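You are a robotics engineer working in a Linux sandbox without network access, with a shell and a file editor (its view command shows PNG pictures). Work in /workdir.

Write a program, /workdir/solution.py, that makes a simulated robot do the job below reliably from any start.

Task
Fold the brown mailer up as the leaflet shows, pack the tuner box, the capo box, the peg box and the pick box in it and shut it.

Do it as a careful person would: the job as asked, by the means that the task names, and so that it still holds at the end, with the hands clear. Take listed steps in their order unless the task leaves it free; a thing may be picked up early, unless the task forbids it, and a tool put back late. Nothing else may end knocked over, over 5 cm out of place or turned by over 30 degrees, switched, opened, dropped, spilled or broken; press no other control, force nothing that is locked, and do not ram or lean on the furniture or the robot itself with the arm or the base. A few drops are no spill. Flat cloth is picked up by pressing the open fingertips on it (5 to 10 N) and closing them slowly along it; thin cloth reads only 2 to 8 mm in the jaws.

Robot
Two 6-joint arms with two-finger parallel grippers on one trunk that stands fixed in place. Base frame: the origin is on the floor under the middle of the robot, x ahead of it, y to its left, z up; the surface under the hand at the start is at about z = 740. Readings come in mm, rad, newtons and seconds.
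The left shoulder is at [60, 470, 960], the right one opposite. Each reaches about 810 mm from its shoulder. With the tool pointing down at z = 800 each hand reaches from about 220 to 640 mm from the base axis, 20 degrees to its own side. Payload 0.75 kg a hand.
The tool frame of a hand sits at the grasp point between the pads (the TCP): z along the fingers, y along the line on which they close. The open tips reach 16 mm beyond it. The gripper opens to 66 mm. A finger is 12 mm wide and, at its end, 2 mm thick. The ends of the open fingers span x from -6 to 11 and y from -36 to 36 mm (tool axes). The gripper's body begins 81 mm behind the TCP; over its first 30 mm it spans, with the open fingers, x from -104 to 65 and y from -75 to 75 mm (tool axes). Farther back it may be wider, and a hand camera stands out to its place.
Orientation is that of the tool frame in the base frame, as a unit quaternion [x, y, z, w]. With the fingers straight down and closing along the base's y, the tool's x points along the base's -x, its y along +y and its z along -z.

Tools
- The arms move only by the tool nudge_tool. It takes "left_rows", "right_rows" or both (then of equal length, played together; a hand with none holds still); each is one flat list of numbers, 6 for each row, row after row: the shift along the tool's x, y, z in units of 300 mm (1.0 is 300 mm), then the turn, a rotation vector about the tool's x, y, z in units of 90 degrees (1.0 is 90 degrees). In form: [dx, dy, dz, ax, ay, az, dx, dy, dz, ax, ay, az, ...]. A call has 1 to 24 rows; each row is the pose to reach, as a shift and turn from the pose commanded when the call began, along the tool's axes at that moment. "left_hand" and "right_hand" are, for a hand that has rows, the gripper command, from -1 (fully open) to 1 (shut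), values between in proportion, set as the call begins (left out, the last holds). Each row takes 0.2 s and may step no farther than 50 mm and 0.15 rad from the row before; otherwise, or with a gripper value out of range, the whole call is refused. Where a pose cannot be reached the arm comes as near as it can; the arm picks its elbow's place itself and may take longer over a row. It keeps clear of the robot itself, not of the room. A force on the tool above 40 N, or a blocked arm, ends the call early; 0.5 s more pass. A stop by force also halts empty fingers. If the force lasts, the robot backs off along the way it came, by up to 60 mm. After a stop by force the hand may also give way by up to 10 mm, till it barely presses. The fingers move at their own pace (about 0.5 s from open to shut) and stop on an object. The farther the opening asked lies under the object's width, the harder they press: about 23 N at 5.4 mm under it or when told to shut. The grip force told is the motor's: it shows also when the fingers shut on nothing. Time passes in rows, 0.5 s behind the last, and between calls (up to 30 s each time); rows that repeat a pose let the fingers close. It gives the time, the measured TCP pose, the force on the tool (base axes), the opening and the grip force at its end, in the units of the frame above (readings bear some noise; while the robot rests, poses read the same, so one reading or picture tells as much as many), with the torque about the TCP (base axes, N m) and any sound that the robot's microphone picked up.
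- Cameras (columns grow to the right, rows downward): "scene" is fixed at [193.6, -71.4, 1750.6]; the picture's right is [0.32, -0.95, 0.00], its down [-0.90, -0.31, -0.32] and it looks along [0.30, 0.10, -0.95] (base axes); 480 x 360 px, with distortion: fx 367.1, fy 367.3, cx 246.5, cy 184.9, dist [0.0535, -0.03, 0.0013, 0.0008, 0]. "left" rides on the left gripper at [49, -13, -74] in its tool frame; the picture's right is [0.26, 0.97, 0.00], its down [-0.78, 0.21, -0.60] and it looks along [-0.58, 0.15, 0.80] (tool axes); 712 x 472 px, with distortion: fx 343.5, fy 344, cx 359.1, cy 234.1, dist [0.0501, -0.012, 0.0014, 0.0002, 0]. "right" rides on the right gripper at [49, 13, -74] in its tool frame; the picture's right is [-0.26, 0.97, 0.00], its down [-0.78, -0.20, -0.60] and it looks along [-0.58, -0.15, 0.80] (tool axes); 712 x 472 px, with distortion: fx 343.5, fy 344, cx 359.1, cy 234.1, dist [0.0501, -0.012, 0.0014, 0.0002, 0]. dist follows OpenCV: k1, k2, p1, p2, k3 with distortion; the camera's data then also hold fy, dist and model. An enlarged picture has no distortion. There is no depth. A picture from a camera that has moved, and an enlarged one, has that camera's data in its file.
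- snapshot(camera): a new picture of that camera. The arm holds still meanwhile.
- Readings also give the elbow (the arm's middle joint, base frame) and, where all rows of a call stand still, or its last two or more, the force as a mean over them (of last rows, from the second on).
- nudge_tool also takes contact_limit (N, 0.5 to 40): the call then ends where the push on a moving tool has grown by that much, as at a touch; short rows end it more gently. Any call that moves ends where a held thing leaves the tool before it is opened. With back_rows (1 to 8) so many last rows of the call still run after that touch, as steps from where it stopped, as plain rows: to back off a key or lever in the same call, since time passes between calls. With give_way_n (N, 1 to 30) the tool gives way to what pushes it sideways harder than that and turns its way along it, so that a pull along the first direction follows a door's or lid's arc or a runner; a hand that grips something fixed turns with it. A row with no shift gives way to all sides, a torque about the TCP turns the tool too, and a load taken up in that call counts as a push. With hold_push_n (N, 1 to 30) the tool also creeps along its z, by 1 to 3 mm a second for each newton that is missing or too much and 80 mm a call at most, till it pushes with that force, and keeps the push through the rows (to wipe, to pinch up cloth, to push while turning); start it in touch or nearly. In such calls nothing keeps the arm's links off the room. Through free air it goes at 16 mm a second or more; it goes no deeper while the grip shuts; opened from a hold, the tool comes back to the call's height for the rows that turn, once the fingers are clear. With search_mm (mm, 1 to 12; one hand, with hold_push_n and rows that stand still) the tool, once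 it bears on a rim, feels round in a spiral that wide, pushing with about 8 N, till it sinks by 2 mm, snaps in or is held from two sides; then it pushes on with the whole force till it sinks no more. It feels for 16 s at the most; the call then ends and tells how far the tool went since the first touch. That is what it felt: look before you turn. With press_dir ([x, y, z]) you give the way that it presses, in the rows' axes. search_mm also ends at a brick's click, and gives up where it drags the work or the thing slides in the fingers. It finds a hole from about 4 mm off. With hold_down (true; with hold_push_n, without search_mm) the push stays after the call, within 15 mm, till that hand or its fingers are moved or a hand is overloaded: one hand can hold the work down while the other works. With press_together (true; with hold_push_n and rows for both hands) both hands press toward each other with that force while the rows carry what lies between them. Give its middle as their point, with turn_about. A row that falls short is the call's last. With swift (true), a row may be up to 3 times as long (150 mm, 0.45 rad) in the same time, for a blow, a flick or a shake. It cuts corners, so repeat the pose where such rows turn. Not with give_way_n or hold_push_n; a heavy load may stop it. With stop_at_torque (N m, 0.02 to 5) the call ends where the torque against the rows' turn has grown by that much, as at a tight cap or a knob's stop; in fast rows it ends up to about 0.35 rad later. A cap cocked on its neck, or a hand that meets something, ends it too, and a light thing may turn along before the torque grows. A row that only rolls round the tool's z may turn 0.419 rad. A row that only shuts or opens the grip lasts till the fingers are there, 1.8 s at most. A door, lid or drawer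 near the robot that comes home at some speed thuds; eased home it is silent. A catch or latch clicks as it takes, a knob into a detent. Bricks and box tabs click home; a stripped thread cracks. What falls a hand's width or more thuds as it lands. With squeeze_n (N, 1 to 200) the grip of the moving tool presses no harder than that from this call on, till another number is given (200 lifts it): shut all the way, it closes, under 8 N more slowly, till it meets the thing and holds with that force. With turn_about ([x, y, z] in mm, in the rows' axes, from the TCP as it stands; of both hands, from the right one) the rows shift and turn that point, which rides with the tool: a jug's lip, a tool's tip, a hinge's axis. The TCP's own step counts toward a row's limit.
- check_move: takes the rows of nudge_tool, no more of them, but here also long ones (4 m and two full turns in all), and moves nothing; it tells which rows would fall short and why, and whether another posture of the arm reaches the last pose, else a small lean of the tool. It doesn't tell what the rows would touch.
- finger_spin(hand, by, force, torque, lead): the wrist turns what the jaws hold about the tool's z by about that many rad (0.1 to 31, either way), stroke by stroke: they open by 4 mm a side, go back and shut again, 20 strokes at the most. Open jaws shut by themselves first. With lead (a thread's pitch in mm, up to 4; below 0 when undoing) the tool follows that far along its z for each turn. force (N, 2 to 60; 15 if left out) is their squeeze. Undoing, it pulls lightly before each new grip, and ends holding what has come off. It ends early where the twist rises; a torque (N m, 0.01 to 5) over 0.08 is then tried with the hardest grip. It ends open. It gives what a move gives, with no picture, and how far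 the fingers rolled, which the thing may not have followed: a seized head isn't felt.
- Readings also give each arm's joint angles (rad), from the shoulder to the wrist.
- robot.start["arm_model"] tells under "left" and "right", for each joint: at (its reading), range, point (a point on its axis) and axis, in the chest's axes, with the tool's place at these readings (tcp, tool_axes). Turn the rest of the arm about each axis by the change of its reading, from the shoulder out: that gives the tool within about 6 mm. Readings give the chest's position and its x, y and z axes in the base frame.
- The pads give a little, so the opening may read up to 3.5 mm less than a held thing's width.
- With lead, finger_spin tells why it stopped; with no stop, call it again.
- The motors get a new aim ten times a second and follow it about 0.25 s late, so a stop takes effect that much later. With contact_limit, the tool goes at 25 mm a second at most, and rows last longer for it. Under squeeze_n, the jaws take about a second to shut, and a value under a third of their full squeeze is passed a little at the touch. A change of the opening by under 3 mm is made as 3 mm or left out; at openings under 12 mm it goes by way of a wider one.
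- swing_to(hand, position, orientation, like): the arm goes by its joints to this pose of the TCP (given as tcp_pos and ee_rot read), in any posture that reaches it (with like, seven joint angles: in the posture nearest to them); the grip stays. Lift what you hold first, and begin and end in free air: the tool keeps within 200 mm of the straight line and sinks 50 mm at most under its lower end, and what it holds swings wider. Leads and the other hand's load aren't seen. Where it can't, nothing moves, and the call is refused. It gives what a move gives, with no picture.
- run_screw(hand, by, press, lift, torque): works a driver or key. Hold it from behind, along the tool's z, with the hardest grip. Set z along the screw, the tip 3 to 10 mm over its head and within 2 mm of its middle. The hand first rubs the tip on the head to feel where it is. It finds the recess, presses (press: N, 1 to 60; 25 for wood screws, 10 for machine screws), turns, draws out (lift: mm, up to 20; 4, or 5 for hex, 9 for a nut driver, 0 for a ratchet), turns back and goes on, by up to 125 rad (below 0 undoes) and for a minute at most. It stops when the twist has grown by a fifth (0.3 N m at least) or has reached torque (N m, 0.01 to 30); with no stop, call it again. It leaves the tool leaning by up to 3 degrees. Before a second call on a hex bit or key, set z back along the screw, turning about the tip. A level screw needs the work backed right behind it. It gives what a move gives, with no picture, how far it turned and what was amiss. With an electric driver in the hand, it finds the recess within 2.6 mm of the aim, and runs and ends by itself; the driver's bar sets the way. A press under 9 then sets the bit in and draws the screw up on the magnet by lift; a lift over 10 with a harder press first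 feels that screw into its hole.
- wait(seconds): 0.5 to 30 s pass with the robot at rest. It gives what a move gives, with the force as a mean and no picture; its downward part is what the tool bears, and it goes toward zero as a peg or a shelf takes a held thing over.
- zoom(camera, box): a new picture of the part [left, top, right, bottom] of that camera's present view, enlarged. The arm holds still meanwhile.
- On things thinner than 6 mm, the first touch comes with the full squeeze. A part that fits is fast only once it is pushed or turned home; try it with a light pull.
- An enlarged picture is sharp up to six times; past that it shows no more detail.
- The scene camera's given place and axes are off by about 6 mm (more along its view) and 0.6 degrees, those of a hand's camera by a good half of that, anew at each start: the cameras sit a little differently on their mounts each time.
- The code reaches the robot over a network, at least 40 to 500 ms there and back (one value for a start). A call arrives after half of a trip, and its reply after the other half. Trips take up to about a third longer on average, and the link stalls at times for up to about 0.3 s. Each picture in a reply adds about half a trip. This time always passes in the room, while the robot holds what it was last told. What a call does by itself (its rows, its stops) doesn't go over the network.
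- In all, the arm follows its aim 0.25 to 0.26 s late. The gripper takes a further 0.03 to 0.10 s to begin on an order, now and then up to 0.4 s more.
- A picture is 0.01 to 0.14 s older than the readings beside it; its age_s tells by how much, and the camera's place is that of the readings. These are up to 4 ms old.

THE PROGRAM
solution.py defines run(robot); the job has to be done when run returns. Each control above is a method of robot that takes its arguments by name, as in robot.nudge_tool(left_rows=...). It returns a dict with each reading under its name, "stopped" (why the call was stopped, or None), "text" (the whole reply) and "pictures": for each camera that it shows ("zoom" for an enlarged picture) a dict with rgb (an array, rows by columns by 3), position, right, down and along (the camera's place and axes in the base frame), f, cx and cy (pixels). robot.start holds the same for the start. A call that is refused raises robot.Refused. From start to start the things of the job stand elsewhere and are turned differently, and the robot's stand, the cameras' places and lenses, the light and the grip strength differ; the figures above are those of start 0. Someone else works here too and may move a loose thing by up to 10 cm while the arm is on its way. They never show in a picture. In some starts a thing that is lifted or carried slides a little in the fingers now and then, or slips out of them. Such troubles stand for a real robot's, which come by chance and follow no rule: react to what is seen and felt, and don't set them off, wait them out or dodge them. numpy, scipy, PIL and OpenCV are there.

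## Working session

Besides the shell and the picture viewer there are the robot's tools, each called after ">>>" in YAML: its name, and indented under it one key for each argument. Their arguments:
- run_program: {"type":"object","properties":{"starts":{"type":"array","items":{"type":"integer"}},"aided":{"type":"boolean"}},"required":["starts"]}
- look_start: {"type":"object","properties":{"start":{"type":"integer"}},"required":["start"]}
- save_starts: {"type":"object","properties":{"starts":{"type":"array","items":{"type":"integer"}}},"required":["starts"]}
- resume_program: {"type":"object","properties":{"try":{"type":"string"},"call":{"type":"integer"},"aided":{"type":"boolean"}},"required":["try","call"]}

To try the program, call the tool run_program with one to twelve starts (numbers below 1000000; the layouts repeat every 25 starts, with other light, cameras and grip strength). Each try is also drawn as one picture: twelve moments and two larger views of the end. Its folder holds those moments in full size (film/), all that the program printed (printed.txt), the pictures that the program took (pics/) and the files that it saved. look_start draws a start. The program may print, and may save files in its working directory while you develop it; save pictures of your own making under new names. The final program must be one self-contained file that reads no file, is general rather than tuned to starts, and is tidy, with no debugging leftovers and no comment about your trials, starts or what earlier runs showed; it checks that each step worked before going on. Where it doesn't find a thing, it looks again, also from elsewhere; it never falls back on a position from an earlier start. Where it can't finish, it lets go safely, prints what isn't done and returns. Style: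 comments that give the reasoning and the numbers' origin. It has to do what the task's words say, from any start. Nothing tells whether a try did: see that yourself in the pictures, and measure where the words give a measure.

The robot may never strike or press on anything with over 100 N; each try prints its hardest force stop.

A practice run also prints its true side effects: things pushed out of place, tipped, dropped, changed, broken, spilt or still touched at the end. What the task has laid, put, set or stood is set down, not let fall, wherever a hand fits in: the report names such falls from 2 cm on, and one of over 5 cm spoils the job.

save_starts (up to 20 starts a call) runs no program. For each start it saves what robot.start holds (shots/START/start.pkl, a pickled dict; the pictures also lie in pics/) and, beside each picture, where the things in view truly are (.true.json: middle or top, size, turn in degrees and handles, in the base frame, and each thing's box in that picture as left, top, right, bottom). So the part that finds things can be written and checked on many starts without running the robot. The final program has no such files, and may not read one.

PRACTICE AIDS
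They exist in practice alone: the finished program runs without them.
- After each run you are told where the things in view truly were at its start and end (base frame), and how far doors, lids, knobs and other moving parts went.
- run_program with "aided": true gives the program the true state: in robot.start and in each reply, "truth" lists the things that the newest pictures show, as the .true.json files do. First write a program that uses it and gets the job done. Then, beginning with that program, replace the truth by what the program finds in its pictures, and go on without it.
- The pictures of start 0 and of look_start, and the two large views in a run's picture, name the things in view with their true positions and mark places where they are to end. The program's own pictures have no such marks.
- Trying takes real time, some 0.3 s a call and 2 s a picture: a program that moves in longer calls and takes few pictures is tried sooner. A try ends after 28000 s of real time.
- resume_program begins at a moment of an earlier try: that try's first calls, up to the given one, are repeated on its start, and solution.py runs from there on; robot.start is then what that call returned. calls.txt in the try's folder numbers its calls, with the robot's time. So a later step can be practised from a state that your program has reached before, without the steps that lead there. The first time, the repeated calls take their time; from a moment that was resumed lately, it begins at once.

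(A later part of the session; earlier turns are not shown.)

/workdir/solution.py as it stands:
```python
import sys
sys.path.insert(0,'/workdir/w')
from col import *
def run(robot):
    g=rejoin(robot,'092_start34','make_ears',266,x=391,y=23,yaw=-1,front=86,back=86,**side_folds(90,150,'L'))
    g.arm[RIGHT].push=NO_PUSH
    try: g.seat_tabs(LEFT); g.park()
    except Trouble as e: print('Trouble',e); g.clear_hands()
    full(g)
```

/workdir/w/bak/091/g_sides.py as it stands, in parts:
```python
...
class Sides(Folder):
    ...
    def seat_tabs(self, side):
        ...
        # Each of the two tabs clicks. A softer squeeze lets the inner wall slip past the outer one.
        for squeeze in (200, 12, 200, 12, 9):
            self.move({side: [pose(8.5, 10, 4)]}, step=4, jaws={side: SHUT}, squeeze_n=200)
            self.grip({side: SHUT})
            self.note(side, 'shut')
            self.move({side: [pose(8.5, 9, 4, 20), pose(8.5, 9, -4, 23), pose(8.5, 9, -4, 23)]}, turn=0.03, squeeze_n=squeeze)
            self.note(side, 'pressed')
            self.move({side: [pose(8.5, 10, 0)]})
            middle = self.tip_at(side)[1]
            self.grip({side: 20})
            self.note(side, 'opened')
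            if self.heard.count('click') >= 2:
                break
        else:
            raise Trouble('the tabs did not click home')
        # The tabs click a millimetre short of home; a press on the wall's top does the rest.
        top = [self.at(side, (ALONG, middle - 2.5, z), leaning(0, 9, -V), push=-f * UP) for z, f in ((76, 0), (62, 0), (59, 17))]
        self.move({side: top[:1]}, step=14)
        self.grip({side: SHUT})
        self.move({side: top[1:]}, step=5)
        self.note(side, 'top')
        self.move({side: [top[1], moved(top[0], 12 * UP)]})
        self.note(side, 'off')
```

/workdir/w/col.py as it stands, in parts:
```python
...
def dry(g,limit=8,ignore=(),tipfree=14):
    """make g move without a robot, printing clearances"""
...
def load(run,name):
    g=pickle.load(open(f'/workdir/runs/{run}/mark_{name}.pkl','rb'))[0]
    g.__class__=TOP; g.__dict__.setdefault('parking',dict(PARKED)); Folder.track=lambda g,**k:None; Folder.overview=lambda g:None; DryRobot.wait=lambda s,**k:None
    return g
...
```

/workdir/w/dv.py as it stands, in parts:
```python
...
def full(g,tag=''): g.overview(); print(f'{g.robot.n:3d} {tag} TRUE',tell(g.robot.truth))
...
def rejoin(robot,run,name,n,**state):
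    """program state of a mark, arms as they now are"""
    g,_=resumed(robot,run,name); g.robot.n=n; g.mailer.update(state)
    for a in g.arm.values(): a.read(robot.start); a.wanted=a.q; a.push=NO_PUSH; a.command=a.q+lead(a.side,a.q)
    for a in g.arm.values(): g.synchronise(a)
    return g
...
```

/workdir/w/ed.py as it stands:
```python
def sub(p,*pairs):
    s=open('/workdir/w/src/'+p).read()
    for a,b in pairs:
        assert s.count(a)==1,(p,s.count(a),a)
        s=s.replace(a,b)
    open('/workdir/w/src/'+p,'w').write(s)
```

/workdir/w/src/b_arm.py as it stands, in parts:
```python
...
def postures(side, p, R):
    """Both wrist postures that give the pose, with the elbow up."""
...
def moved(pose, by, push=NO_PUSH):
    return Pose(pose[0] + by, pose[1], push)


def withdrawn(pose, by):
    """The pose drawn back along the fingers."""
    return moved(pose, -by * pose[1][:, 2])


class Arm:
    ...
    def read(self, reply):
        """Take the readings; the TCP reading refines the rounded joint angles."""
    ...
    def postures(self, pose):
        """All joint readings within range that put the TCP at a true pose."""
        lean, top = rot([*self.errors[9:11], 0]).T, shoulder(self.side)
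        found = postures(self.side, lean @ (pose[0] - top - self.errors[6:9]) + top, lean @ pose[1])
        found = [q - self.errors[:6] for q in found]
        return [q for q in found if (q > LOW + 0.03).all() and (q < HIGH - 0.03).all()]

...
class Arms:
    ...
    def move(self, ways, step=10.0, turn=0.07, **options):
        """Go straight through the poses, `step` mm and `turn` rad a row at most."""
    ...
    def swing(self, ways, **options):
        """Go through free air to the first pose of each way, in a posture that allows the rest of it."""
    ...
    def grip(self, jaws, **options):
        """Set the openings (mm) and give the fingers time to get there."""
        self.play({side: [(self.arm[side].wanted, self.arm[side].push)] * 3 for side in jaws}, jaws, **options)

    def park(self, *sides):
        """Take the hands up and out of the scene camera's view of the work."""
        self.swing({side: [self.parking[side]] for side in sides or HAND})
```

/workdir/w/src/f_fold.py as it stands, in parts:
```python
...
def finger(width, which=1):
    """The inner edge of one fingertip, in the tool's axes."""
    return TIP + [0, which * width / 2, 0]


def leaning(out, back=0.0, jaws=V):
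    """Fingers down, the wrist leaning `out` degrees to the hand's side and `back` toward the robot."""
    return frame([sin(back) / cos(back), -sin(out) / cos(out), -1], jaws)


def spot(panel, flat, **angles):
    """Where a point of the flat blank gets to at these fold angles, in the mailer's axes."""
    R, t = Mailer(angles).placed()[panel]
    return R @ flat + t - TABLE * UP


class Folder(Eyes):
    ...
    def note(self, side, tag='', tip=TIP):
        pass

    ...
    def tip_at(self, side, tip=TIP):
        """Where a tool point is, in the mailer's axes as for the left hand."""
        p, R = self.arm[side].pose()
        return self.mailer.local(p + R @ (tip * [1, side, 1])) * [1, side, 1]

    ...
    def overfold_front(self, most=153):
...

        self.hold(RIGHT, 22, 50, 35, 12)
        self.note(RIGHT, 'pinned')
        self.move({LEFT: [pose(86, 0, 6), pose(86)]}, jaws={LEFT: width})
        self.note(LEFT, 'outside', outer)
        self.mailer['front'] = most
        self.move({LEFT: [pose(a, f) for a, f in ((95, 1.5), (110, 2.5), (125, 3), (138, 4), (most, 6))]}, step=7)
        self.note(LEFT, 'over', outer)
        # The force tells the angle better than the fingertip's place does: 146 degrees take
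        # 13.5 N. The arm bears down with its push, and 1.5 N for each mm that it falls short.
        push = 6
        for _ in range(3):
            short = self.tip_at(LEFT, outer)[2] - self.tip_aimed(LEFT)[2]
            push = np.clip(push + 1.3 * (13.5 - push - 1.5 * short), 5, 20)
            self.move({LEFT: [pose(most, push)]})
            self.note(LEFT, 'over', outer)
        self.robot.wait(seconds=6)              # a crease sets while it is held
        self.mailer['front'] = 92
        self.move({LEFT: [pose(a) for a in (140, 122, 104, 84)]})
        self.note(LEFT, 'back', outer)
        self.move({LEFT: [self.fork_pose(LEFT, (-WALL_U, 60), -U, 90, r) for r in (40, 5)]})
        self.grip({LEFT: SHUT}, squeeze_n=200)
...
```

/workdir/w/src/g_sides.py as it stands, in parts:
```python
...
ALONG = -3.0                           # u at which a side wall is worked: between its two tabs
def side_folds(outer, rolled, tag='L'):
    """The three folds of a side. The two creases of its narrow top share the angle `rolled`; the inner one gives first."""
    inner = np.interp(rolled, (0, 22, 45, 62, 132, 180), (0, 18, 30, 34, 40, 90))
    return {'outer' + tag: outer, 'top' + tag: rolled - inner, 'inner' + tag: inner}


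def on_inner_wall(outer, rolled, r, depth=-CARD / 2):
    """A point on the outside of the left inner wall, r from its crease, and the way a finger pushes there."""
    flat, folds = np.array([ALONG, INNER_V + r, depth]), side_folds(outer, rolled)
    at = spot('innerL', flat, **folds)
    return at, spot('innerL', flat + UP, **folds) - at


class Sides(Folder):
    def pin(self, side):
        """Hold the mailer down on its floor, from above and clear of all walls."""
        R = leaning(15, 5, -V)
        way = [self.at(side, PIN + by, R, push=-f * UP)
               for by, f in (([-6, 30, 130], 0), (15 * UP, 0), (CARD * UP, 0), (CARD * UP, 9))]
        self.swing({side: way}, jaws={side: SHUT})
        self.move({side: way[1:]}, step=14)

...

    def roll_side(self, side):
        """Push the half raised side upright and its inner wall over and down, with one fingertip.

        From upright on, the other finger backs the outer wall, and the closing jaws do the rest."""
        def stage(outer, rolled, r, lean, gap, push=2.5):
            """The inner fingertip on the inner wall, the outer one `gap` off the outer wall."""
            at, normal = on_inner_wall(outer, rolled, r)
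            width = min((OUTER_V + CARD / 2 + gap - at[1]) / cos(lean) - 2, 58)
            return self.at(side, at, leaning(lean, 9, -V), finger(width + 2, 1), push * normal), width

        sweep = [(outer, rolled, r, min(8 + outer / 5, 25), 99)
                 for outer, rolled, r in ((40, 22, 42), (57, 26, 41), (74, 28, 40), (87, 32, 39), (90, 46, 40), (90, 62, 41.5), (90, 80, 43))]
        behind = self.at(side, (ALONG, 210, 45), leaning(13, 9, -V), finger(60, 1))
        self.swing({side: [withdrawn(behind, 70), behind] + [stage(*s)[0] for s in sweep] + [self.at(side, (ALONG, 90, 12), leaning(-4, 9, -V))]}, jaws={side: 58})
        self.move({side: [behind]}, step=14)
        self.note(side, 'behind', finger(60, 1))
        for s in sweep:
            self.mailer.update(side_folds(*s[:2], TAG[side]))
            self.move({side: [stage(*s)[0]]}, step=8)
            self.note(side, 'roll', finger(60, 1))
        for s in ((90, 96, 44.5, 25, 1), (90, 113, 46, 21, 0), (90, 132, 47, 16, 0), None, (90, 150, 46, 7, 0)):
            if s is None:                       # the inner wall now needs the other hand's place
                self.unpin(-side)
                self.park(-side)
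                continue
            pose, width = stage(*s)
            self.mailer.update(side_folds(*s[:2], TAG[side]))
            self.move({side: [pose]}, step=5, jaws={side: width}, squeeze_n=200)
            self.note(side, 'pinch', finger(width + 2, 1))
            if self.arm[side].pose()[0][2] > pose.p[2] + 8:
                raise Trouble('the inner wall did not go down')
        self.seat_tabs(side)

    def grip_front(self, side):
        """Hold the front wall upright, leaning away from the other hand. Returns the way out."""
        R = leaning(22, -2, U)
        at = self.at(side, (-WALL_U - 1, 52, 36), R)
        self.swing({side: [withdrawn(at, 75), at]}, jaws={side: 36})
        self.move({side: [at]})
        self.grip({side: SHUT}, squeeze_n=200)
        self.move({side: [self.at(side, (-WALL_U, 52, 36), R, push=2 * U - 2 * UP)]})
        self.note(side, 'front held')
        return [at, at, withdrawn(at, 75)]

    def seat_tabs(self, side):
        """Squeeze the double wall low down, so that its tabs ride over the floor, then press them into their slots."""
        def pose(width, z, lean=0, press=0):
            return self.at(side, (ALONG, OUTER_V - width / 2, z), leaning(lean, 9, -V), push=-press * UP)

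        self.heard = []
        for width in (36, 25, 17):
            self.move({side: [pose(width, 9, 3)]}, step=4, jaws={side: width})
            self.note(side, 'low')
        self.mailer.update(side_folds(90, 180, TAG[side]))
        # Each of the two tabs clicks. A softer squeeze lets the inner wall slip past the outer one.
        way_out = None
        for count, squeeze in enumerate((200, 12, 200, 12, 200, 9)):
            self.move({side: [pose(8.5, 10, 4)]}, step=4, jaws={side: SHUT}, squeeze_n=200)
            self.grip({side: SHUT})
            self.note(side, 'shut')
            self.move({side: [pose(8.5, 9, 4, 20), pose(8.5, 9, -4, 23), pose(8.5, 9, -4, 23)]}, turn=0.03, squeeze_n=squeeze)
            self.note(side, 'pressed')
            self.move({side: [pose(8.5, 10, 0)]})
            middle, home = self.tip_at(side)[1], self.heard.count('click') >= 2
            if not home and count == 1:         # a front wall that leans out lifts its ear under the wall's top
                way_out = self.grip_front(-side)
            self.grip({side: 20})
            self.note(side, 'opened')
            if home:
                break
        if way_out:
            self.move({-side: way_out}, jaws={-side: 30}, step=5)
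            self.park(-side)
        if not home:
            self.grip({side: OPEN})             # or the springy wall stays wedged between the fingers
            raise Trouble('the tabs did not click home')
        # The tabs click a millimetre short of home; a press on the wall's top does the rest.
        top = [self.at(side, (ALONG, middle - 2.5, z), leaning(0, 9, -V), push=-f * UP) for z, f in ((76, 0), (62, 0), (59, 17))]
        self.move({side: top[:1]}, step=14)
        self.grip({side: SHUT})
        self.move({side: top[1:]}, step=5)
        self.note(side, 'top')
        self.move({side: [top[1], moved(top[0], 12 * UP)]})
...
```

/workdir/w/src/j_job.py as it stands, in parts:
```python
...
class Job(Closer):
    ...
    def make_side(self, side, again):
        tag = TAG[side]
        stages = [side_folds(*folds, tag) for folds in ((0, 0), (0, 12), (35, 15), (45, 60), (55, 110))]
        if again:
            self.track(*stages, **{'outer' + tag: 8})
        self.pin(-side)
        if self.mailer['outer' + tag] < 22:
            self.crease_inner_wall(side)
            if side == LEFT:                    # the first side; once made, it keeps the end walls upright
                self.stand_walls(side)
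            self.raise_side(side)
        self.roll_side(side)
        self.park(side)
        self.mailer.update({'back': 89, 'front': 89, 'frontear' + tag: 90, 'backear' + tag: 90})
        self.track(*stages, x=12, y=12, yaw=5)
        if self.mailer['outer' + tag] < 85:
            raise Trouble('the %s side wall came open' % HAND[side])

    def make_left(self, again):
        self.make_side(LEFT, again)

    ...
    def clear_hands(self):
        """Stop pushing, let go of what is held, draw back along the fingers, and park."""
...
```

```bash
cd /workdir/w; sed -i 's/x=391,y=23,yaw=-1/x=397,y=16,yaw=-1/' /workdir/solution.py; cat src/e_look.py; sed -n '/^def agreement/,$p' src/d_see.py
```

```text
from d_see import *
# --------------------------------------------------------------------------
# Looking and calibrating.
# --------------------------------------------------------------------------
POSE = ('x', 'y', 'yaw')

# Views of the flat blank for calibration, as for the left hand: lean of the
# fingers toward the robot and toward the other side (as slopes), roll (rad),
# the camera's distance, and how far left of the middle it looks. They differ
# in every joint and span the postures in which the hands then work.
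CALIBRATION_VIEWS = ((0, 0.35, 0, 330, 60), (-0.1, 0.5, 1.5, 280, 30), (0, 1.2, 1.5, 260, 90),
                     (0, 1.4, 0, 260, 90), (0.3, 1.0, 0.4, 260, 20), (-0.5, 0.9, -1.3, 260, 60),
                     (0.3, 0.3, -1.2, 280, 110), (-0.6, 0.1, 2.4, 260, 110))


def find_mailer(sight, like, turns):
    """The mailer anywhere within reach, folded like this one, by matching its outline on a map of the table."""
    cell, reach = 4.0, 80                       # mm; cells from the middle to the farthest corner
    xs, ys = np.arange(-120, 920, cell), np.arange(-620, 620, cell)
    ground = np.stack([*np.meshgrid(xs, ys, indexing='ij'), np.full((len(xs), len(ys)), TABLE)], -1)
    brown = sample(sight.brown, project(sight.camera, ground), np.nan)
    brown = np.nan_to_num(np.clip(brown / 0.2, 0, 1) * 2 - 1).astype(np.float32)
    eye = sight.camera['position']

    def match(guess):
        shape = np.zeros((2 * reach + 1,) * 2, np.uint8)
        for corners in guess.outlines():
            corners = eye + (corners - eye) * (TABLE - eye[2]) / (corners[:, 2:] - eye[2])
            cells = (corners[:, 1::-1] - [guess['y'], guess['x']]) / cell + reach
            cv2.fillPoly(shape, [np.round(cells).astype(np.int32)], 1)
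        # Only a band each side of the outline counts, so the wooden floor gains nothing.
        brush = np.ones((7, 7), np.uint8)
        pattern = 2.0 * shape - cv2.erode(shape, brush) - cv2.dilate(shape, brush)
        score = cv2.matchTemplate(brown, pattern.astype(np.float32), cv2.TM_CCORR)
        i, j = np.unravel_index(score.argmax(), score.shape)
        return score[i, j], guess.but(x=xs[i + reach], y=ys[j + reach])

    # What stands up looks a little different from place to place: match again near the first find.
    for _ in range(2):
        like = max((match(like.but(yaw=like['yaw'] + turn)) for turn in turns), key=lambda found: found[0])[1]
        turns = range(-8, 9, 2)
    return refine([sight], like, dict(x=10, y=10, yaw=5))


# Corners of the open hand in the tool's axes: fingers, cross bar, camera and the bracket
# opposite it. They follow the gripper's given measures and its outline in the pictures.
HAND_POINTS = np.array([(x, y * s, z) for s in (1, -1) for xs, y, z in (
    ((-4, 9), 36, 16), ((-13, 18), 48, -12), ((-22, 27), 61, -39), ((-24, 24), 77, -76),
    ((66,), 29, -66), ((-104,), 24, -95), ((-104,), 24, -150)) for x in xs], float)
DECK_X, DECK_Z = 175.0, 833.0          # the front edge of the deck that joins the two shoulders


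def card_points(mailer):
    """Points all over the panels: every third border mark, and the same drawn halfway in."""
    R, t = panel_poses(mailer)
    middles = np.array([[*np.mean(panel[3], axis=0), 0] for panel in PANELS.values()])
    number, border = np.tile(MARK_PANEL[::3], 2), MARK_AT[::3]
    flat = np.vstack([border, (border + middles[MARK_PANEL[::3]]) / 2])
    return np.einsum('nij,nj->ni', R[number], flat) + t[number]


def hand_gap(pose, width, points):
    """About how far a hand, opened this wide, is from these points, the table and the deck."""
    x, y, z = ((points - pose[0]) @ pose[1]).T
    y, behind = np.abs(y), 16 - z
    parts = ([np.abs(x - 2.5) - 6.5 - 0.33 * behind, y - width / 2 - 2.5 - 0.46 * np.minimum(behind, 66), -behind, behind - 90],
             [np.abs(x) - 32, y - 77, 90 - behind, behind - 240], [np.abs(x + 19) - 85, y - 29, 82 - behind, behind - 170])
    corners = pose[0] + HAND_POINTS @ pose[1].T
    return min(min(np.max(part, axis=0).min() for part in parts), corners[:, 2].min() - TABLE - 15,
               np.maximum(corners[:, 0] - DECK_X, corners[:, 2] - DECK_Z).min())


class Eyes(Arms):
    """The arms with their cameras and what is known of the mailer."""

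    def __init__(self, robot):
        super().__init__(robot)
        self.scene = dict(robot.start['pictures']['scene'])
        self.scene_error = np.zeros(6)          # shift and turn of the scene camera, from calibration
        self.mailer = None

    def free_line(self, arm, goal):
        """Straight in the joints if that clears the mailer; else from above, or by way of the parking place."""
        if self.mailer is None:
            return super().free_line(arm, goal)
        points, start, options = card_points(self.mailer), arm.wanted, []

        def gap(q):
            return hand_gap(arm.pose(q), max(arm.width, 30), points)

        def raised(q, by):
            return arm.joints_for(moved(arm.pose(q), by * UP), q)

        parked, enough = arm.joints_for(PARKED[arm.side]), min(15, gap(start) - 2, gap(goal) - 2)
        for via in ([], [raised(goal, 60)], [raised(start, 60)], [raised(start, 60), raised(goal, 60)],
                    [parked], [parked, raised(goal, 60)], [raised(start, 60), parked, raised(goal, 60)]):
            if all(q is not None for q in via):
                stops = [start, *via, goal]
                line = np.vstack([joint_line(a, b, 120 // (len(via) + 1)) for a, b in zip(stops, stops[1:])])
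                options.append((min(map(gap, line[::2])), line))
                if options[-1][0] >= enough:
                    break
        return max(options, key=lambda option: option[0])[1]

    def overview(self):
        return Sight(shifted(self.robot.snapshot(camera='scene')['pictures']['scene'], self.scene_error))

    def close_view(self, points):
        """An enlarged scene picture that just holds these points."""
        pixels = project(shifted(self.scene, self.scene_error), points)
        size = np.array(self.scene['rgb'].shape[1::-1], float)
        middle = (pixels.max(0) + pixels.min(0)) / 2
        half = size / 2 * np.clip(((np.ptp(pixels, axis=0) + 12) / size).max(), 1 / 6, 1)
        middle = np.clip(middle, half, size - half)
        box = [int(round(v)) for v in (*(middle - half), *(middle + half))]
        return Sight(shifted(self.robot.zoom(camera='scene', box=box)['pictures']['zoom'], self.scene_error))

    def mailer_view(self, *states):
        """An enlarged scene picture that holds the mailer in any of these states."""
        return self.close_view(np.vstack([corners for state in states for corners in state.outlines()]))

    def side_view(self):
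        """The left hand's view of the mailer's profile, which the scene camera can't see from above."""
        arm, R = self.arm[LEFT], self.mailer.axes() @ frame([0, -sin(62), -cos(62)], [0, 1, 0])
        eye = self.mailer.point([-15, 0, 65]) - 320 * R @ unit([-0.33, 0, 0.94])
        self.swing({LEFT: [(eye - R @ arm.mount[0], R)]}, jaws={LEFT: 66})
        sight = self.hand_view(LEFT)
        self.park(LEFT)
        return sight

    def track(self, *others, profile=False, **spread):
        """Fit the mailer's pose, and the folds named in `spread`, to a new picture.

        `others` are changes of state that may also have come about; the likeliest one is taken.
        With `profile`, a view from the side has its say too."""
        def fits(sights, states):
            return [refine(sights, state, dict(dict(x=5, y=5, yaw=3), **spread), (12, 8, 5, 3, 3)) for state in states]

        def merit(state):
            # Marks in place beyond the fifth that chance gives; 25 square mm of wrong outline cost one.
            count, share = agreement(sights, state)
            return count * (share - 0.2) - sum(mismatch(sight, state) for sight in sights) / 25

        def states(mailer):
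            return [mailer.but(**changes) for changes in ({}, *others)]

        sights = [self.mailer_view(*states(self.mailer))]
        best = max(fits(sights, states(self.mailer)), key=merit)
        if agreement(sights, best)[1] < 0.42:   # only twice chance: it may have been moved, so search the table
            found = states(find_mailer(self.overview(), best, range(-48, 49, 4)))
            sights = [self.mailer_view(best, *found)]
            best = max(best, *fits(sights, found), key=merit)
        if profile:
            place = self.mailer = self.mailer.but(**{k: best[k] for k in POSE})
            sights.append(self.side_view())
            best = max(fits(sights, states(place)), key=merit)
        self.mailer = best

    def hand_view(self, side):
        arm = self.arm[side]
        return Sight(arm.camera(self.robot.snapshot(camera=arm.name)['pictures'][arm.name]))

    def look_for_blank(self):
        """Find the flat blank with the scene camera. Returns the close view too."""
        for _ in range(3):
            rough = find_mailer(self.overview(), Mailer(x=340.0), range(-180, 180, 4))
            sight = self.mailer_view(rough)
            located = locate_camera(sight, rough)
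            if located:
                return refine([sight], rough, dict(x=10, y=10, yaw=5)), sight
            self.park()
        raise Trouble('the flat mailer was not found')

    def calibration_views(self, side, blank):
        """Look at the blank from several postures: (arm, joint readings, where the camera was, weight)."""
        arm, views = self.arm[side], []
        for back, across, roll, distance, v in CALIBRATION_VIEWS:
            R = frame([-back, -side * across, -1], [0, 1, 0]) @ rot_z(side * roll)
            eye = blank.point([20, 0, 0]) + [0, side * v, 0] - distance * R @ unit([-0.35, 0, 0.93])
            eye[0] = max(eye[0], 270)           # off the robot's deck
            p = eye - R @ arm.mount[0]
            p[2] = max(p[2], TABLE + 100)
            while (q := arm.joints_for((p, R))) is None or q[2] < 0.6:
                p += [-3, 10 * side, 0]         # back toward the shoulder till the elbow is bent
                if abs(p[1]) > 400:
                    break
            else:
                self.swing({side: [(p, R)]})
                sight = self.hand_view(side)
                located = locate_camera(sight, blank)
                if located:
                    # Edge noise of half a pixel, plus what the arm model can't explain.
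                    spread = np.linalg.inv(located[1]) / 4 + np.diag([0.3] * 3 + [0.001] * 3) ** 2
                    views.append((arm, arm.q.copy(), located[0], np.linalg.cholesky(np.linalg.inv(spread)).T))
        self.park(side)
        return views

    def calibrate(self):
        """Use the flat blank as a target to find the errors of both arms and all cameras."""
        n = len(ERROR_SPREAD)
        spread = np.r_[ERROR_SPREAD, ERROR_SPREAD, 12, 12, 0.02]        # last, the blank's own pose
        for _ in range(4):
            blank, sight = self.look_for_blank()
            views = {side: self.calibration_views(side, blank) for side in HAND}
            after, _ = self.look_for_blank()
            if max(abs(after[k] - blank[k]) for k in POSE) > 1 or min(map(len, views.values())) < 5:
                continue                        # it was moved meanwhile, or badly seen
            middle = blank.point([0, 0, 0])

            def corrected(camera, x):
                """A camera located against the blank, when the blank truly lies x[-3:] farther."""
                lever = camera['position'] - middle
                return shifted(camera, np.r_[rot_z(x[-1]) @ lever - lever + [x[-3], x[-2], 0], 0, 0, x[-1]])

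            def misses(x):
                out = [x / spread]
                for arm, q, located, weight in views[LEFT] + views[RIGHT]:
                    model = arm.camera({}, q, x[:n] if arm.side == LEFT else x[n:2 * n])
                    seen = corrected(located, x)
                    out.append(weight @ np.r_[model['position'] - seen['position'],
                                              rotvec(view_axes(model) @ view_axes(seen).T)])
                return np.concatenate(out)

            fit = least_squares(misses, 0 * spread, x_scale=spread, loss='soft_l1', f_scale=3, max_nfev=12)
            if np.median(np.abs(fit.fun[len(spread):])) > 2:
                continue                        # the views contradict each other
            x = fit.x
            self.arm[LEFT].errors, self.arm[RIGHT].errors = x[:n], x[n:2 * n]
            seen, told = corrected(locate_camera(sight, blank)[0], x), sight.camera
            self.scene_error = np.r_[seen['position'] - told['position'], rotvec(view_axes(seen) @ view_axes(told).T)]
            self.mailer = blank.but(x=blank['x'] + x[-3], y=blank['y'] + x[-2], yaw=blank['yaw'] + np.degrees(x[-1]))
            return
        raise Trouble('the arms could not be calibrated on the flat mailer')


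def agreement(sights, mailer, names=PANELS):
    """How many border marks of these panels are in view, and the share of them that is seen in place."""
    numbers = [list(PANELS).index(name) for name in names]
    hits = total = 0
    for sight in sights:
        border = Border(mailer, sight.camera)
        pixels, found, in_view = border.match(sight, 3)
        mine = np.isin(border.panel, numbers) & in_view
        hits += (mine & found & (np.linalg.norm(pixels - border.pixels, axis=1) < 1.5)).sum()
        total += mine.sum()
    return total, hits / max(total, 1)


def mismatch(sight, mailer):
    """The area (square mm) of bare table seen inside the mailer's outline, and of brown seen outside it.

    A band of 3.5 mm each side of the outline is left out, for the cut edges and the fit's error."""
    camera, shape = sight.camera, np.zeros(sight.brown.shape, np.uint8)
    for corners in mailer.outlines():
        cv2.fillPoly(shape, [np.round(project(camera, corners)).astype(np.int32)], 1)
    mm = np.linalg.norm(mailer.point(40 * UP) - camera['position']) / camera['f']
    brush = np.ones((1 + 2 * round(3.5 / mm),) * 2, np.uint8)
    bare = (sight.brown < 0.03) & (sight.colour.min(2) > 0.35)
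    return mm ** 2 * (bare & (cv2.erode(shape, brush) > 0) | (sight.brown > 0.1) & (cv2.dilate(shape, brush) == 0)).sum()
```

>>> resume_program:
  try: "092_start34"
  call: 266
  aided: true

```text
start 34: the program ran to its end; ended at 817 s after 50 calls; force stops 1, the hardest at 40 N; side effects: none; picture: runs/093_start34/film.png
truly, at the start (base frame, mm): brown mailer middle [333.0, 53.0, 741.0], turned -71.0 degrees; tuner box middle [425.0, 302.0, 750.0], turned -100.0 degrees; brown mailer inside top [337.0, 54.0, 743.0], turned -71.0 degrees; capo box middle [651.0, 290.0, 749.0], turned -103.0 degrees; peg box middle [523.0, -220.0, 750.0], turned -90.0 degrees; pick box middle [569.0, -300.0, 749.0], turned -111.0 degrees; brown mailer left back ear middle [373.0, 188.0, 741.0], turned to 0.0 degrees (shut 90.0, open 0.0); brown mailer left outer wall middle [293.0, 168.0, 741.0], turned to -0.0 degrees (shut 90.0, open 0.0); brown mailer back wall middle [412.0, 81.0, 741.0], turned to -0.0 degrees (shut 90.0, open 0.0); brown mailer left lid wing middle [457.0, 205.0, 741.0], turned to 0.0 degrees (shut 90.0, open 0.0); brown mailer left wall top middle [282.0, 198.0, 741.0], turned to 0.0 degrees (shut 90.0, open 0.0); brown mailer left inner wall middle [272.0, 228.0, 741.0], turned to 0.0 degrees (shut 90.0, open 0.0); brown mailer right front ear middle [293.0, -82.0, 741.0], turned to -0.0 degrees (shut 90.0, open 0.0); brown mailer right inner wall middle [394.0, -122.0, 741.0], turned to 0.0 degrees (shut 90.0, open 0.0); brown mailer right wall top middle [384.0, -92.0, 741.0], turned to 0.0 degrees (shut 90.0, open 0.0); brown mailer lid middle [490.0, 108.0, 741.0], turned to -0.0 degrees (shut 90.0, open 0.0)
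truly, at the end (base frame, mm): brown mailer middle [390.0, 19.0, 741.0], turned -88.0 degrees; tuner box middle [388.0, 413.0, 750.0], turned -89.0 degrees; brown mailer inside top [394.0, 20.0, 743.0], turned -88.0 degrees; capo box middle [488.0, 414.0, 749.0], turned -89.0 degrees; peg box middle [396.0, -400.0, 750.0], turned -90.0 degrees; pick box middle [497.0, -398.0, 749.0], turned -89.0 degrees; brown mailer left wall top middle [385.0, 148.0, 790.0], turned to 38.8 degrees (shut 90.0, open 0.0); brown mailer left lid wing middle [457.0, 125.0, 852.0], turned to 1.2 degrees (shut 90.0, open 0.0); brown mailer left inner wall middle [386.0, 121.0, 802.0], turned to 70.4 degrees (shut 90.0, open 0.0); brown mailer right inner wall middle [397.0, -166.0, 743.0], turned to 0.2 degrees (shut 90.0, open 0.0); brown mailer left outer wall middle [386.0, 130.0, 764.0], turned to 51.8 degrees (shut 90.0, open 0.0); brown mailer right wall top middle [396.0, -134.0, 742.0], turned to 0.4 degrees (shut 90.0, open 0.0); brown mailer right lid wing middle [465.0, -80.0, 852.0], turned to 0.3 degrees (shut 90.0, open 0.0); brown mailer left back ear middle [422.0, 112.0, 772.0], turned to 86.5 degrees (shut 90.0, open 0.0); brown mailer right front ear middle [358.0, -74.0, 772.0], turned to 85.4 degrees (shut 90.0, open 0.0); brown mailer right outer wall middle [395.0, -102.0, 742.0], turned to 0.5 degrees (shut 90.0, open 0.0)
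truly, parts that move: brown mailer left back ear turns from 90 (shut) to 0 (open) degrees: 0 at the start, -9.5 to 148.2 on the way, 86.5 at the end; brown mailer left outer wall turns from 90 (shut) to 0 (open) degrees: -0 at the start, -0.1 to 91.1 on the way, 51.8 at the end; brown mailer back wall turns from 90 (shut) to 0 (open) degrees: -0 at the start, -0.1 to 146 on the way, 81.6 at the end; brown mailer left lid wing turns from 90 (shut) to 0 (open) degrees: 0 at the start, 0 to 8.7 on the way, 1.2 at the end; brown mailer left wall top turns from 90 (shut) to 0 (open) degrees: 0 at the start, -0.9 to 72.2 on the way, 38.8 at the end; brown mailer left inner wall turns from 90 (shut) to 0 (open) degrees: 0 at the start, 0 to 118.1 on the way, 70.4 at the end; brown mailer right front ear turns from 90 (shut) to 0 (open) degrees: -0 at the start, -6.6 to 146.5 on the way, 85.4 at the end; brown mailer right inner wall turns from 90 (shut) to 0 (open) degrees: 0 at the start, -0.1 to 0.2 on the way, 0.2 at the end
0 front=82 fEL=90 fER=86 inL=114 outL=90 topL=66 wingL=1 @388,25,-1
284 front held r tip [-52.  -52.8  36.7] lag [-3.5  0.8 -0.7] F [-4. -3.  1.] w 2.1 sq 32.8 back=82 bEL=90 bER=84 front=89 fEL=90 fER=86 inL=116 outL=90 topL=64 @393,26,1 z743 tilt1
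285 opened l tip [-4.1 89.5  7.8] lag [ 1.1 -0.5  2.2] F [-0. -0. -2.] w 20.3 sq 0.3 back=82 bEL=89 bER=84 front=90 fEL=90 fER=86 inL=110 outL=90 topL=62 @393,26,2 z743 tilt1
287 shut l tip [-3.7 89.8  5.8] lag [ 0.7 -0.8  4.2] F [ 6. -8. -0.] w 8.6 sq 33.2 back=82 bEL=90 bER=84 front=91 fEL=90 fER=86 inL=118 outL=90 topL=62 @393,24,1 z742 tilt1
288 pressed l tip [-3.7 91.2  5.2] lag [ 0.7 -2.1  3.8] F [-1.  5. 23.] w 8.3 sq 32.5 back=82 bEL=90 bER=84 front=91 fEL=90 fER=86 inL=114 outL=90 topL=66 @393,25,1
290 opened l tip [-3.4 89.8  5.3] lag [ 0.4 -0.7  4.7] F [ 1. -3. -0.] w 20.3 sq 0.5 back=82 bEL=90 bER=84 front=91 fEL=90 fER=86 inL=112 outL=90 topL=62 @393,24,1
292 shut l tip [-3.8 90.1  5.4] lag [ 0.8 -1.1  4.6] F [ 3. -3.  1.] w 8.5 sq 33.3 back=82 bEL=90 bER=84 front=91 fEL=90 fER=86 inL=118 outL=90 topL=62 @392,25,1
293 pressed l tip [-4.8 90.6  3.4] lag [ 1.8 -1.6  5.6] F [ 3. -1. 26.] w 9.3 sq 12.9 back=82 bEL=90 bER=84 front=91 fEL=90 fER=86 inL=117 outL=90 topL=63 @392,25,1
295 opened l tip [-3.8 89.5  4.5] lag [ 0.8 -0.4  5.5] F [ 2. -3. -1.] w 19.8 sq 0.1 back=82 bEL=90 bER=84 front=91 fEL=90 fER=86 inL=113 outL=90 topL=61 @393,24,1
297 shut l tip [-5.  90.2  4.4] lag [ 2.  -1.2  5.6] F [ 6. -7.  0.] w 8.5 sq 33.4 back=82 bEL=90 bER=84 front=91 fEL=90 fER=86 inL=118 outL=90 topL=62 @392,25,1
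298 pressed l tip [-5.4 91.1  3.8] lag [ 2.4 -2.   5.2] F [ 2.  2. 25.] w 8.3 sq 33.2 back=82 bEL=90 bER=84 front=91 fEL=90 fER=86 inL=115 outL=90 topL=65 @392,25,1
300 opened l tip [-5.  90.2  4.6] lag [ 2.  -1.1  5.4] F [ 2. -3. -1.] w 20.2 sq 0.2 back=82 bEL=90 bER=84 front=91 fEL=90 fER=86 inL=113 outL=90 topL=61 @392,25,2
302 shut l tip [-4.8 90.1  4.6] lag [ 1.8 -1.1  5.4] F [ 3. -2.  0.] w 8.5 sq 33.4 back=82 bEL=90 bER=84 front=91 fEL=90 fER=86 inL=118 outL=90 topL=62 @392,25,1
303 pressed l tip [-5.8 90.6  3.5] lag [ 2.8 -1.6  5.5] F [-2.  5. 23.] w 9.4 sq 8.9 back=82 bEL=90 bER=84 front=91 fEL=90 fER=86 inL=117 outL=90 topL=62 @392,25,2
305 opened l tip [-5.2 89.4  5.3] lag [ 2.2 -0.3  4.7] F [ 0. -1. -0.] w 20.0 sq 0.3 back=82 bEL=90 bER=84 front=91 fEL=90 fER=86 inL=113 outL=90 topL=60 @393,24,1
Trouble the tabs did not click home
316  TRUE bEL=86 fER=85 inL=70 outL=52 topL=39 wingL=1 @390,19,2
```

```bash
cd /workdir/w; python - <<'E'
s=open('src/g_sides.py').read()
a=s.index('    def grip_front'); b=s.index('    def seat_tabs')
s=s[:a]+s[b:]
open('src/g_sides.py','w').write(s)
from ed import sub
sub('g_sides.py',
("""        way_out = None
        for count, squeeze in enumerate((200, 12, 200, 12, 200, 9)):""","""        for squeeze in (200, 12, 200, 12):"""),
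("""            middle, home = self.tip_at(side)[1], self.heard.count('click') >= 2
            if not home and count == 1:         # a front wall that leans out lifts its ear under the wall's top
                way_out = self.grip_front(-side)
            self.grip({side: 20})
            self.note(side, 'opened')
            if home:
                break
        if way_out:
            self.move({-side: way_out}, jaws={-side: 30}, step=5)
            self.park(-side)
        if not home:
""","""            middle = self.tip_at(side)[1]
            self.grip({side: 20})
            self.note(side, 'opened')
            if self.heard.count('click') >= 2:
                break
        else:
"""),
("""    def roll_side(self, side):
        \"\"\"Push the half raised side upright and its inner wall over and down, with one fingertip.

        From upright on, the other finger backs the outer wall, and the closing jaws do the rest.\"\"\"
        def stage(outer, rolled, r, lean, gap, push=2.5):
            \"\"\"The inner fingertip on the inner wall, the outer one `gap` off the outer wall.\"\"\"
            at, normal = on_inner_wall(outer, rolled, r)
            width = min((OUTER_V + CARD / 2 + gap - at[1]) / cos(lean) - 2, 58)
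            return self.at(side, at, leaning(lean, 9, -V), finger(width + 2, 1), push * normal), width

""","""    def astride(self, side, outer, rolled, r, lean, gap):
        \"\"\"The inner fingertip pushing on the inner wall, the outer one `gap` off the outer wall; and that opening.\"\"\"
        at, normal = on_inner_wall(outer, rolled, r)
        width = min((OUTER_V + CARD / 2 + gap - at[1]) / cos(lean) - 2, 58)
        return self.at(side, at, leaning(lean, 9, -V), finger(width + 2, 1), 2.5 * normal), width

    def sweep_side(self, side):
        \"\"\"Push the half raised side upright and its inner wall over, with one fingertip.\"\"\"
"""),
("""[stage(*s)[0] for s in sweep]""","""[self.astride(side, *s)[0] for s in sweep]"""),
("""            self.move({side: [stage(*s)[0]]}, step=8)
            self.note(side, 'roll', finger(60, 1))
""","""            self.move({side: [self.astride(side, *s)[0]]}, step=8)
            self.note(side, 'roll', finger(60, 1))

    def sweep_again(self, side):
        \"\"\"A side that has sprung open is too curled for that. So the outer finger pushes it upright, and
        the inner one presses on its narrow top, whose crease is what keeps tabs from going home.\"\"\"
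        def pose(outer, width, r, push=NO_PUSH, lean=55):
            at = spot('outerL', np.array([ALONG, OUTER_V + r, -CARD / 2]), outerL=outer)
            return self.at(side, at, leaning(lean, 9, -V), finger(width + 2, -1), push)

        way = [pose(25, 40, 95), pose(30, 40, 60), pose(45, 40, 44), pose(68, 40, 44), pose(90, 40, 46, -2 * V)]
        self.swing({side: [moved(way[0], 60 * UP), *way, self.at(side, (ALONG, 90, 12), leaning(-4, 9, -V))]}, jaws={side: 40})
        self.mailer.update(side_folds(90, 110, TAG[side]))
        self.move({side: way}, step=8)
        self.note(side, 'upright', finger(42, -1))
        self.move({side: [pose(90, 13, 55, -2 * V)] * 3}, jaws={side: 13}, squeeze_n=200)
        self.note(side, 'over top', finger(15, 1))
        for f in (8, 15, 22):
            self.move({side: [pose(90, 13, 50, -2 * V - f * UP)]}, step=3)
            self.note(side, 'on top', finger(15, 1))
        self.robot.wait(seconds=4)
        self.move({side: [pose(90, 13, 55, -2 * V)]})
        self.move({side: [pose(90, 55, 46, -2 * V)] * 3}, jaws={side: 55})
        self.note(side, 'off top', finger(57, 1))

    def roll_side(self, side):
        \"\"\"With the outer finger backing the upright outer wall, the closing jaws take the inner wall down.\"\"\"
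"""),
("pose, width = stage(*s)","pose, width = self.astride(side, *s)"))
sub('j_job.py',("""        self.roll_side(side)
""","""        if self.mailer['top' + tag] + self.mailer['inner' + tag] < 45:
            self.sweep_side(side)
        else:
            self.sweep_again(side)
        self.roll_side(side)
"""))
sub('f_fold.py',("146 degrees take\n        # 13.5 N.","148 degrees take\n        # 14.5 N."),("13.5 - push","14.5 - push"))
E
cat > t8.py <<'E'
from col import *
g=dry(load('092_start34','make_ears'),limit=12)
g.mailer.update(x=396,y=12,yaw=2,front=86,back=82); g.mailer.update(side_folds(55,110,'L'))
g.pin(RIGHT); g.sweep_again(LEFT); g.heard=[]
try: g.roll_side(LEFT)
except Trouble as e: print(e)
E
python t8.py | cut -c1-200 | awk '!s[$0]++' | head -14
cat > /workdir/solution.py <<'E'
import sys
sys.path.insert(0,'/workdir/w')
from col import *
def run(robot):
    g=rejoin(robot,'092_start34','make_ears',316,x=397,y=16,yaw=-1,front=86,back=86,**side_folds(90,180,'L'))
    try: g.make_left(True); g.park()
    except Trouble as e: print('Trouble',e); g.clear_hands()
    full(g)
E
tail -2 /workdir/runs/093_start34/calls.txt
```

```text
pin:29 n=29    
pin:30 n=12 Rf+/frontearR:9@10 Rf+/front:11@10   
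315 816.5 s nudge_tool
316 816.5 s snapshotTraceback (most recent call last):
  File "/workdir/w/t8.py", line 4, in <module>
    g.pin(RIGHT); g.sweep_again(LEFT); g.heard=[]
                  ~~~~~~~~~~~~~^^^^^^
  File "/workdir/w/src/g_sides.py", line 177, in sweep_again
    self.swing({side: [moved(way[0], 60 * UP), *way, self.at(side, (ALONG, 90, 12), leaning(-4, 9, -V))]}, jaws={side: 40})
    ~~~~~~~~~~^^^^^^^^^^^^^^^^^^^^^^^^^^^^^^^^^^^^^^^^^^^^^^^^^^^^^^^^^^^^^^^^^^^^^^^^^^^^^^^^^^^^^^^^^^^^^^^^^^^^^^^^^^^^^
  File "/workdir/w/src/b_arm.py", line 311, in swing
    raise Trouble('the %s hand cannot work at %s' % (HAND[side], np.round(ways[side][0][0])))
a_geom.Trouble: the left hand cannot work at [380. 192. 866.]
```

```bash
cd /workdir/w; cat > t9.py <<'E'
from col import *
g=load('092_start34','make_ears')
for x,y in ((396,12),(405,22),(390,-5)):
  g.mailer.update(x=x,y=y,yaw=0)
  for lean in (55,50,45,40,35):
    for back in (9,0,-10,20):
      r=[g.arm[LEFT].postures(g.at(LEFT,at,leaning(lean,back,-V),finger(42,-1))) for at in ((-3,180,40),(-3,120,30),(-3,95,46))]
      print(x,y,lean,back,[[np.round(q[3:],1).tolist() for q in a] for a in r]) if x==396 else None
E
python t9.py | cut -c1-170
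```

```text
396 12 55 9 [[[1.7, 0.9, 2.0], [-1.5, -0.8, -1.2]], [[1.8, 0.8, 2.0], [-1.4, -0.7, -1.1]], [[1.8, 0.8, 2.1], [-1.4, -0.7, -1.0]]]
396 12 55 0 [[[1.5, 1.0, 2.2], [-1.7, -0.8, -0.9]], [[1.6, 0.9, 2.3], [-1.5, -0.8, -0.9]], [[1.6, 0.8, 2.4], [-1.6, -0.7, -0.8]]]
396 12 55 -10 [[[1.3, 1.0, 2.5], [-1.8, -0.9, -0.6]], [[1.4, 1.0, 2.6], [-1.7, -0.8, -0.6]], [[1.4, 0.9, 2.7], [-1.7, -0.8, -0.5]]]
396 12 55 20 [[[1.9, 0.9, 1.6], [-1.2, -0.7, -1.5]], [[2.1, 0.8, 1.6], [-1.1, -0.7, -1.5]], [[2.0, 0.7, 1.7], [-1.1, -0.6, -1.4]]]
396 12 50 9 [[[1.6, 0.8, 2.1], [-1.5, -0.7, -1.1]], [[1.7, 0.7, 2.1], [-1.4, -0.6, -1.0]], [[1.7, 0.7, 2.2], [-1.5, -0.6, -0.9]]]
396 12 50 0 [[[1.4, 0.9, 2.4], [-1.7, -0.7, -0.8]], [[1.5, 0.8, 2.4], [-1.7, -0.7, -0.7]], [[1.5, 0.8, 2.5], [-1.7, -0.6, -0.6]]]
396 12 50 -10 [[[1.2, 1.0, 2.6], [-1.9, -0.9, -0.5]], [[1.3, 0.9, 2.7], [-1.8, -0.8, -0.4]], [[1.3, 0.9, 2.8], [-1.9, -0.8, -0.4]]]
396 12 50 20 [[[1.9, 0.7, 1.7], [-1.2, -0.6, -1.5]], [[2.1, 0.7, 1.7], [-1.1, -0.5, -1.5]], [[2.0, 0.6, 1.8], [-1.1, -0.5, -1.4]]]
396 12 45 9 [[[1.5, 0.7, 2.2], [-1.6, -0.6, -1.0]], [[1.6, 0.6, 2.3], [-1.6, -0.5, -0.9]], [[1.5, 0.6, 2.4], [-1.6, -0.5, -0.7]]]
396 12 45 0 [[[1.3, 0.8, 2.5], [-1.8, -0.7, -0.7]], [[1.4, 0.7, 2.6], [-1.8, -0.6, -0.6]], [[1.3, 0.7, 2.7], [-1.8, -0.6, -0.5]]]
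396 12 45 -10 [[[1.1, 0.9, 2.7], [-2.0, -0.8, -0.4]], [[1.2, 0.9, 2.8], [-2.0, -0.7, -0.3]], [[1.1, 0.9, 2.9], [-2.0, -0.7, -0.2]]]
396 12 45 20 [[[1.9, 0.6, 1.7], [-1.2, -0.5, -1.4]], [[2.0, 0.5, 1.8], [-1.1, -0.4, -1.4]], [[1.9, 0.5, 1.9], [-1.2, -0.3, -1.3]]]
396 12 40 9 [[[1.4, 0.6, 2.3], [-1.7, -0.5, -0.8]], [[1.4, 0.5, 2.5], [-1.7, -0.4, -0.7]], [[1.3, 0.5, 2.6], [-1.8, -0.4, -0.5]]]
396 12 40 0 [[[1.2, 0.7, 2.6], [-2.0, -0.6, -0.5]], [[1.2, 0.7, 2.8], [-2.0, -0.6, -0.4]], [[1.1, 0.7, 2.9], [-2.0, -0.5, -0.3]]]
396 12 40 -10 [[[1.0, 0.9, 2.9], [-2.1, -0.8, -0.3]], [[1.0, 0.8, 3.0], [-2.1, -0.7, -0.2]], [[-2.2, -0.7, -0.0]]]
396 12 40 20 [[[1.9, 0.5, 1.8], [-1.3, -0.4, -1.3]], [[2.0, 0.4, 1.9], [-1.2, -0.3, -1.3]], [[1.8, 0.4, 2.1], [-1.3, -0.2, -1.1]]]
396 12 35 9 [[[1.2, 0.5, 2.6], [-1.9, -0.4, -0.6]], [[1.2, 0.5, 2.7], [-2.0, -0.3, -0.4]], [[1.0, 0.5, 2.9], [-2.1, -0.4, -0.2]]]
396 12 35 0 [[[1.0, 0.7, 2.8], [-2.1, -0.6, -0.3]], [[1.0, 0.6, 3.0], [-2.1, -0.5, -0.2]], [[-2.2, -0.5, -0.0]]]
396 12 35 -10 [[[-2.3, -0.8, -0.1]], [[-2.3, -0.7, 0.0]], [[-2.3, -0.7, 0.1]]]
396 12 35 20 [[[1.8, 0.4, 2.0], [-1.4, -0.3, -1.2]], [[1.8, 0.3, 2.1], [-1.4, -0.2, -1.1]], [[1.5, 0.3, 2.5], [-1.7, -0.1, -0.7]]]
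```

```bash
cd /workdir/w; python - <<'E'
s=open('src/g_sides.py').read()
a=s.index('    def sweep_again'); b=s.index('    def roll_side')
s=s[:a]+'''    def behind_outer_wall(self, side, R, width, which, outer=90, r=46, push=-2 * V):
        """One fingertip on the outside of the outer wall, r from its crease."""
        at = spot('outerL', np.array([ALONG, OUTER_V + r, -CARD / 2]), outerL=outer)
        return self.at(side, at, R, finger(width + 2, which), push)

    def sweep_again(self, side, R, width, which, then):
        """A side that has sprung open is too curled for sweep_side: the outer finger pushes it upright."""
        way = [self.behind_outer_wall(side, R, width, which, *s) for s in ((28, 66, NO_PUSH), (45, 44, NO_PUSH), (68, 44), ())]
        self.swing({side: [withdrawn(way[0], 60), *way, then]}, jaws={side: width})
        self.mailer.update(side_folds(90, 110, TAG[side]))
        self.move({side: way}, step=8)
        self.note(side, 'upright', finger(width + 2, which))

    def crease_top(self, side):
        """Tabs stay out if the narrow top isn't folded far enough. The inner finger presses it, the outer one backs it."""
        R = leaning(55, 0, V)

        def pose(width, r, press=0):
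            return self.behind_outer_wall(side, R, width, 1, 90, r, -2 * V - press * UP)

        self.sweep_again(side, R, 40, 1, pose(13, 50))
        self.move({side: [pose(13, 55)] * 3}, jaws={side: 13}, squeeze_n=200)
        self.note(side, 'over top', finger(15, -1))
        for f in (8, 15, 22):
            self.move({side: [pose(13, 50, f)]}, step=3)
            self.note(side, 'on top', finger(15, -1))
        self.robot.wait(seconds=4)
        self.move({side: [pose(13, 55)]})
        self.grip({side: 50})
        self.move({side: [withdrawn(self.behind_outer_wall(side, R, 50, 1, *s, NO_PUSH), back) for *s, back in ((65, 50, 0), (40, 66, 0), (40, 66, 50))]})
        self.mailer.update(side_folds(55, 110, TAG[side]))
        self.note(side, 'off top', finger(52, -1))

'''+s[b:]
open('src/g_sides.py','w').write(s)
from ed import sub
sub('j_job.py',("""            self.sweep_again(side)
""","""            self.crease_top(side)
            self.sweep_again(side, leaning(25, 9, -V), 58, -1, self.at(side, (ALONG, 90, 12), leaning(-4, 9, -V)))
"""))
E
cat > t8.py <<'E'
from col import *
g=dry(load('092_start34','make_ears'),limit=12)
g.mailer.update(x=396,y=12,yaw=2,front=86,back=82); g.mailer.update(side_folds(55,110,'L'))
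g.heard=[]
try: g.make_side(LEFT,False)
except Trouble as e: print(e)
E
python t8.py | cut -c1-200 | awk '!s[$0]++' | head -18
```

```text
pin:29 n=29    
pin:30 n=12 Rf+/frontearR:9@10 Rf+/front:11@10   
sweep_again:177 n=12 Rf+/frontearR:9@0 Rf+/front:11@0   
sweep_again:179 n=18 Rf+/frontearR:9@0 Rf+/front:11@0   
crease_top:190 n=3 Rf+/frontearR:9@0 Rf+/front:11@0   
crease_top:193 n=2 Rf+/frontearR:9@0 Rf+/front:11@0   
crease_top:196 n=4 Rf+/frontearR:9@0 Rf+/front:11@0   
crease_top:197 n=3 Rf+/frontearR:9@0 Rf+/front:11@0   
crease_top:198 n=10 Rf+/frontearR:9@0 Rf+/front:11@0   
sweep_again:177 n=30 Rf+/frontearR:9@0 Rf+/front:11@0   
roll_side:211 n=3 Lf-/topL:7@0 Lf-/outerL:7@0 Lf-/frontearL:8@2 Rf+/frontearR:9@0 Rf+/front:11@0   
roll_side:211 n=3 Lf-/frontearL:4@2 Lf-/backearL:4@2 Lf-/outerL:6@2 Rf+/frontearR:9@0 Lf-/topL:9@0 Rf+/front:11@0   
roll_side:211 n=3 Lf-/frontearL:1@0 Lf-/backearL:1@0 Lf-/outerL:3@0 Lf+/innerL:8@2 Lbar/Rbar:8@2 Rf+/frontearR:9@0   
unpin:34 n=10 Lf-/frontearL:3@0 Lf-/backearL:3@0 Lf-/outerL:5@0 Lbar/Rbar:5@2 Lf+/innerL:8@0 Rf+/frontearR:9@0   
roll_side:207 n=29 Lf-/frontearL:3@0 Lf-/backearL:3@0 Lf-/outerL:5@0 Lf+/innerL:8@0   
roll_side:211 n=3 Lf-/frontearL:-2@0 Lf-/outerL:-0@0 Lf-/backearL:0@0 Lf+/innerL:6@2 Lf-/topL:7@0   
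seat_tabs:224 n=3 Lf-/frontearL:-1@2 Lf-/outerL:0@2 Lf-/backearL:0@2 Lf-/topL:5@2 Lf+/innerL:7@2 Lf-/innerL:11@2   
seat_tabs:224 n=2 Lf-/frontearL:-4@0 Lf+/innerL:-3@1 Lf-/outerL:-2@0 Lf-/backearL:0@0 Lf-/topL:2@0 Lf-/innerL:9@0   
```

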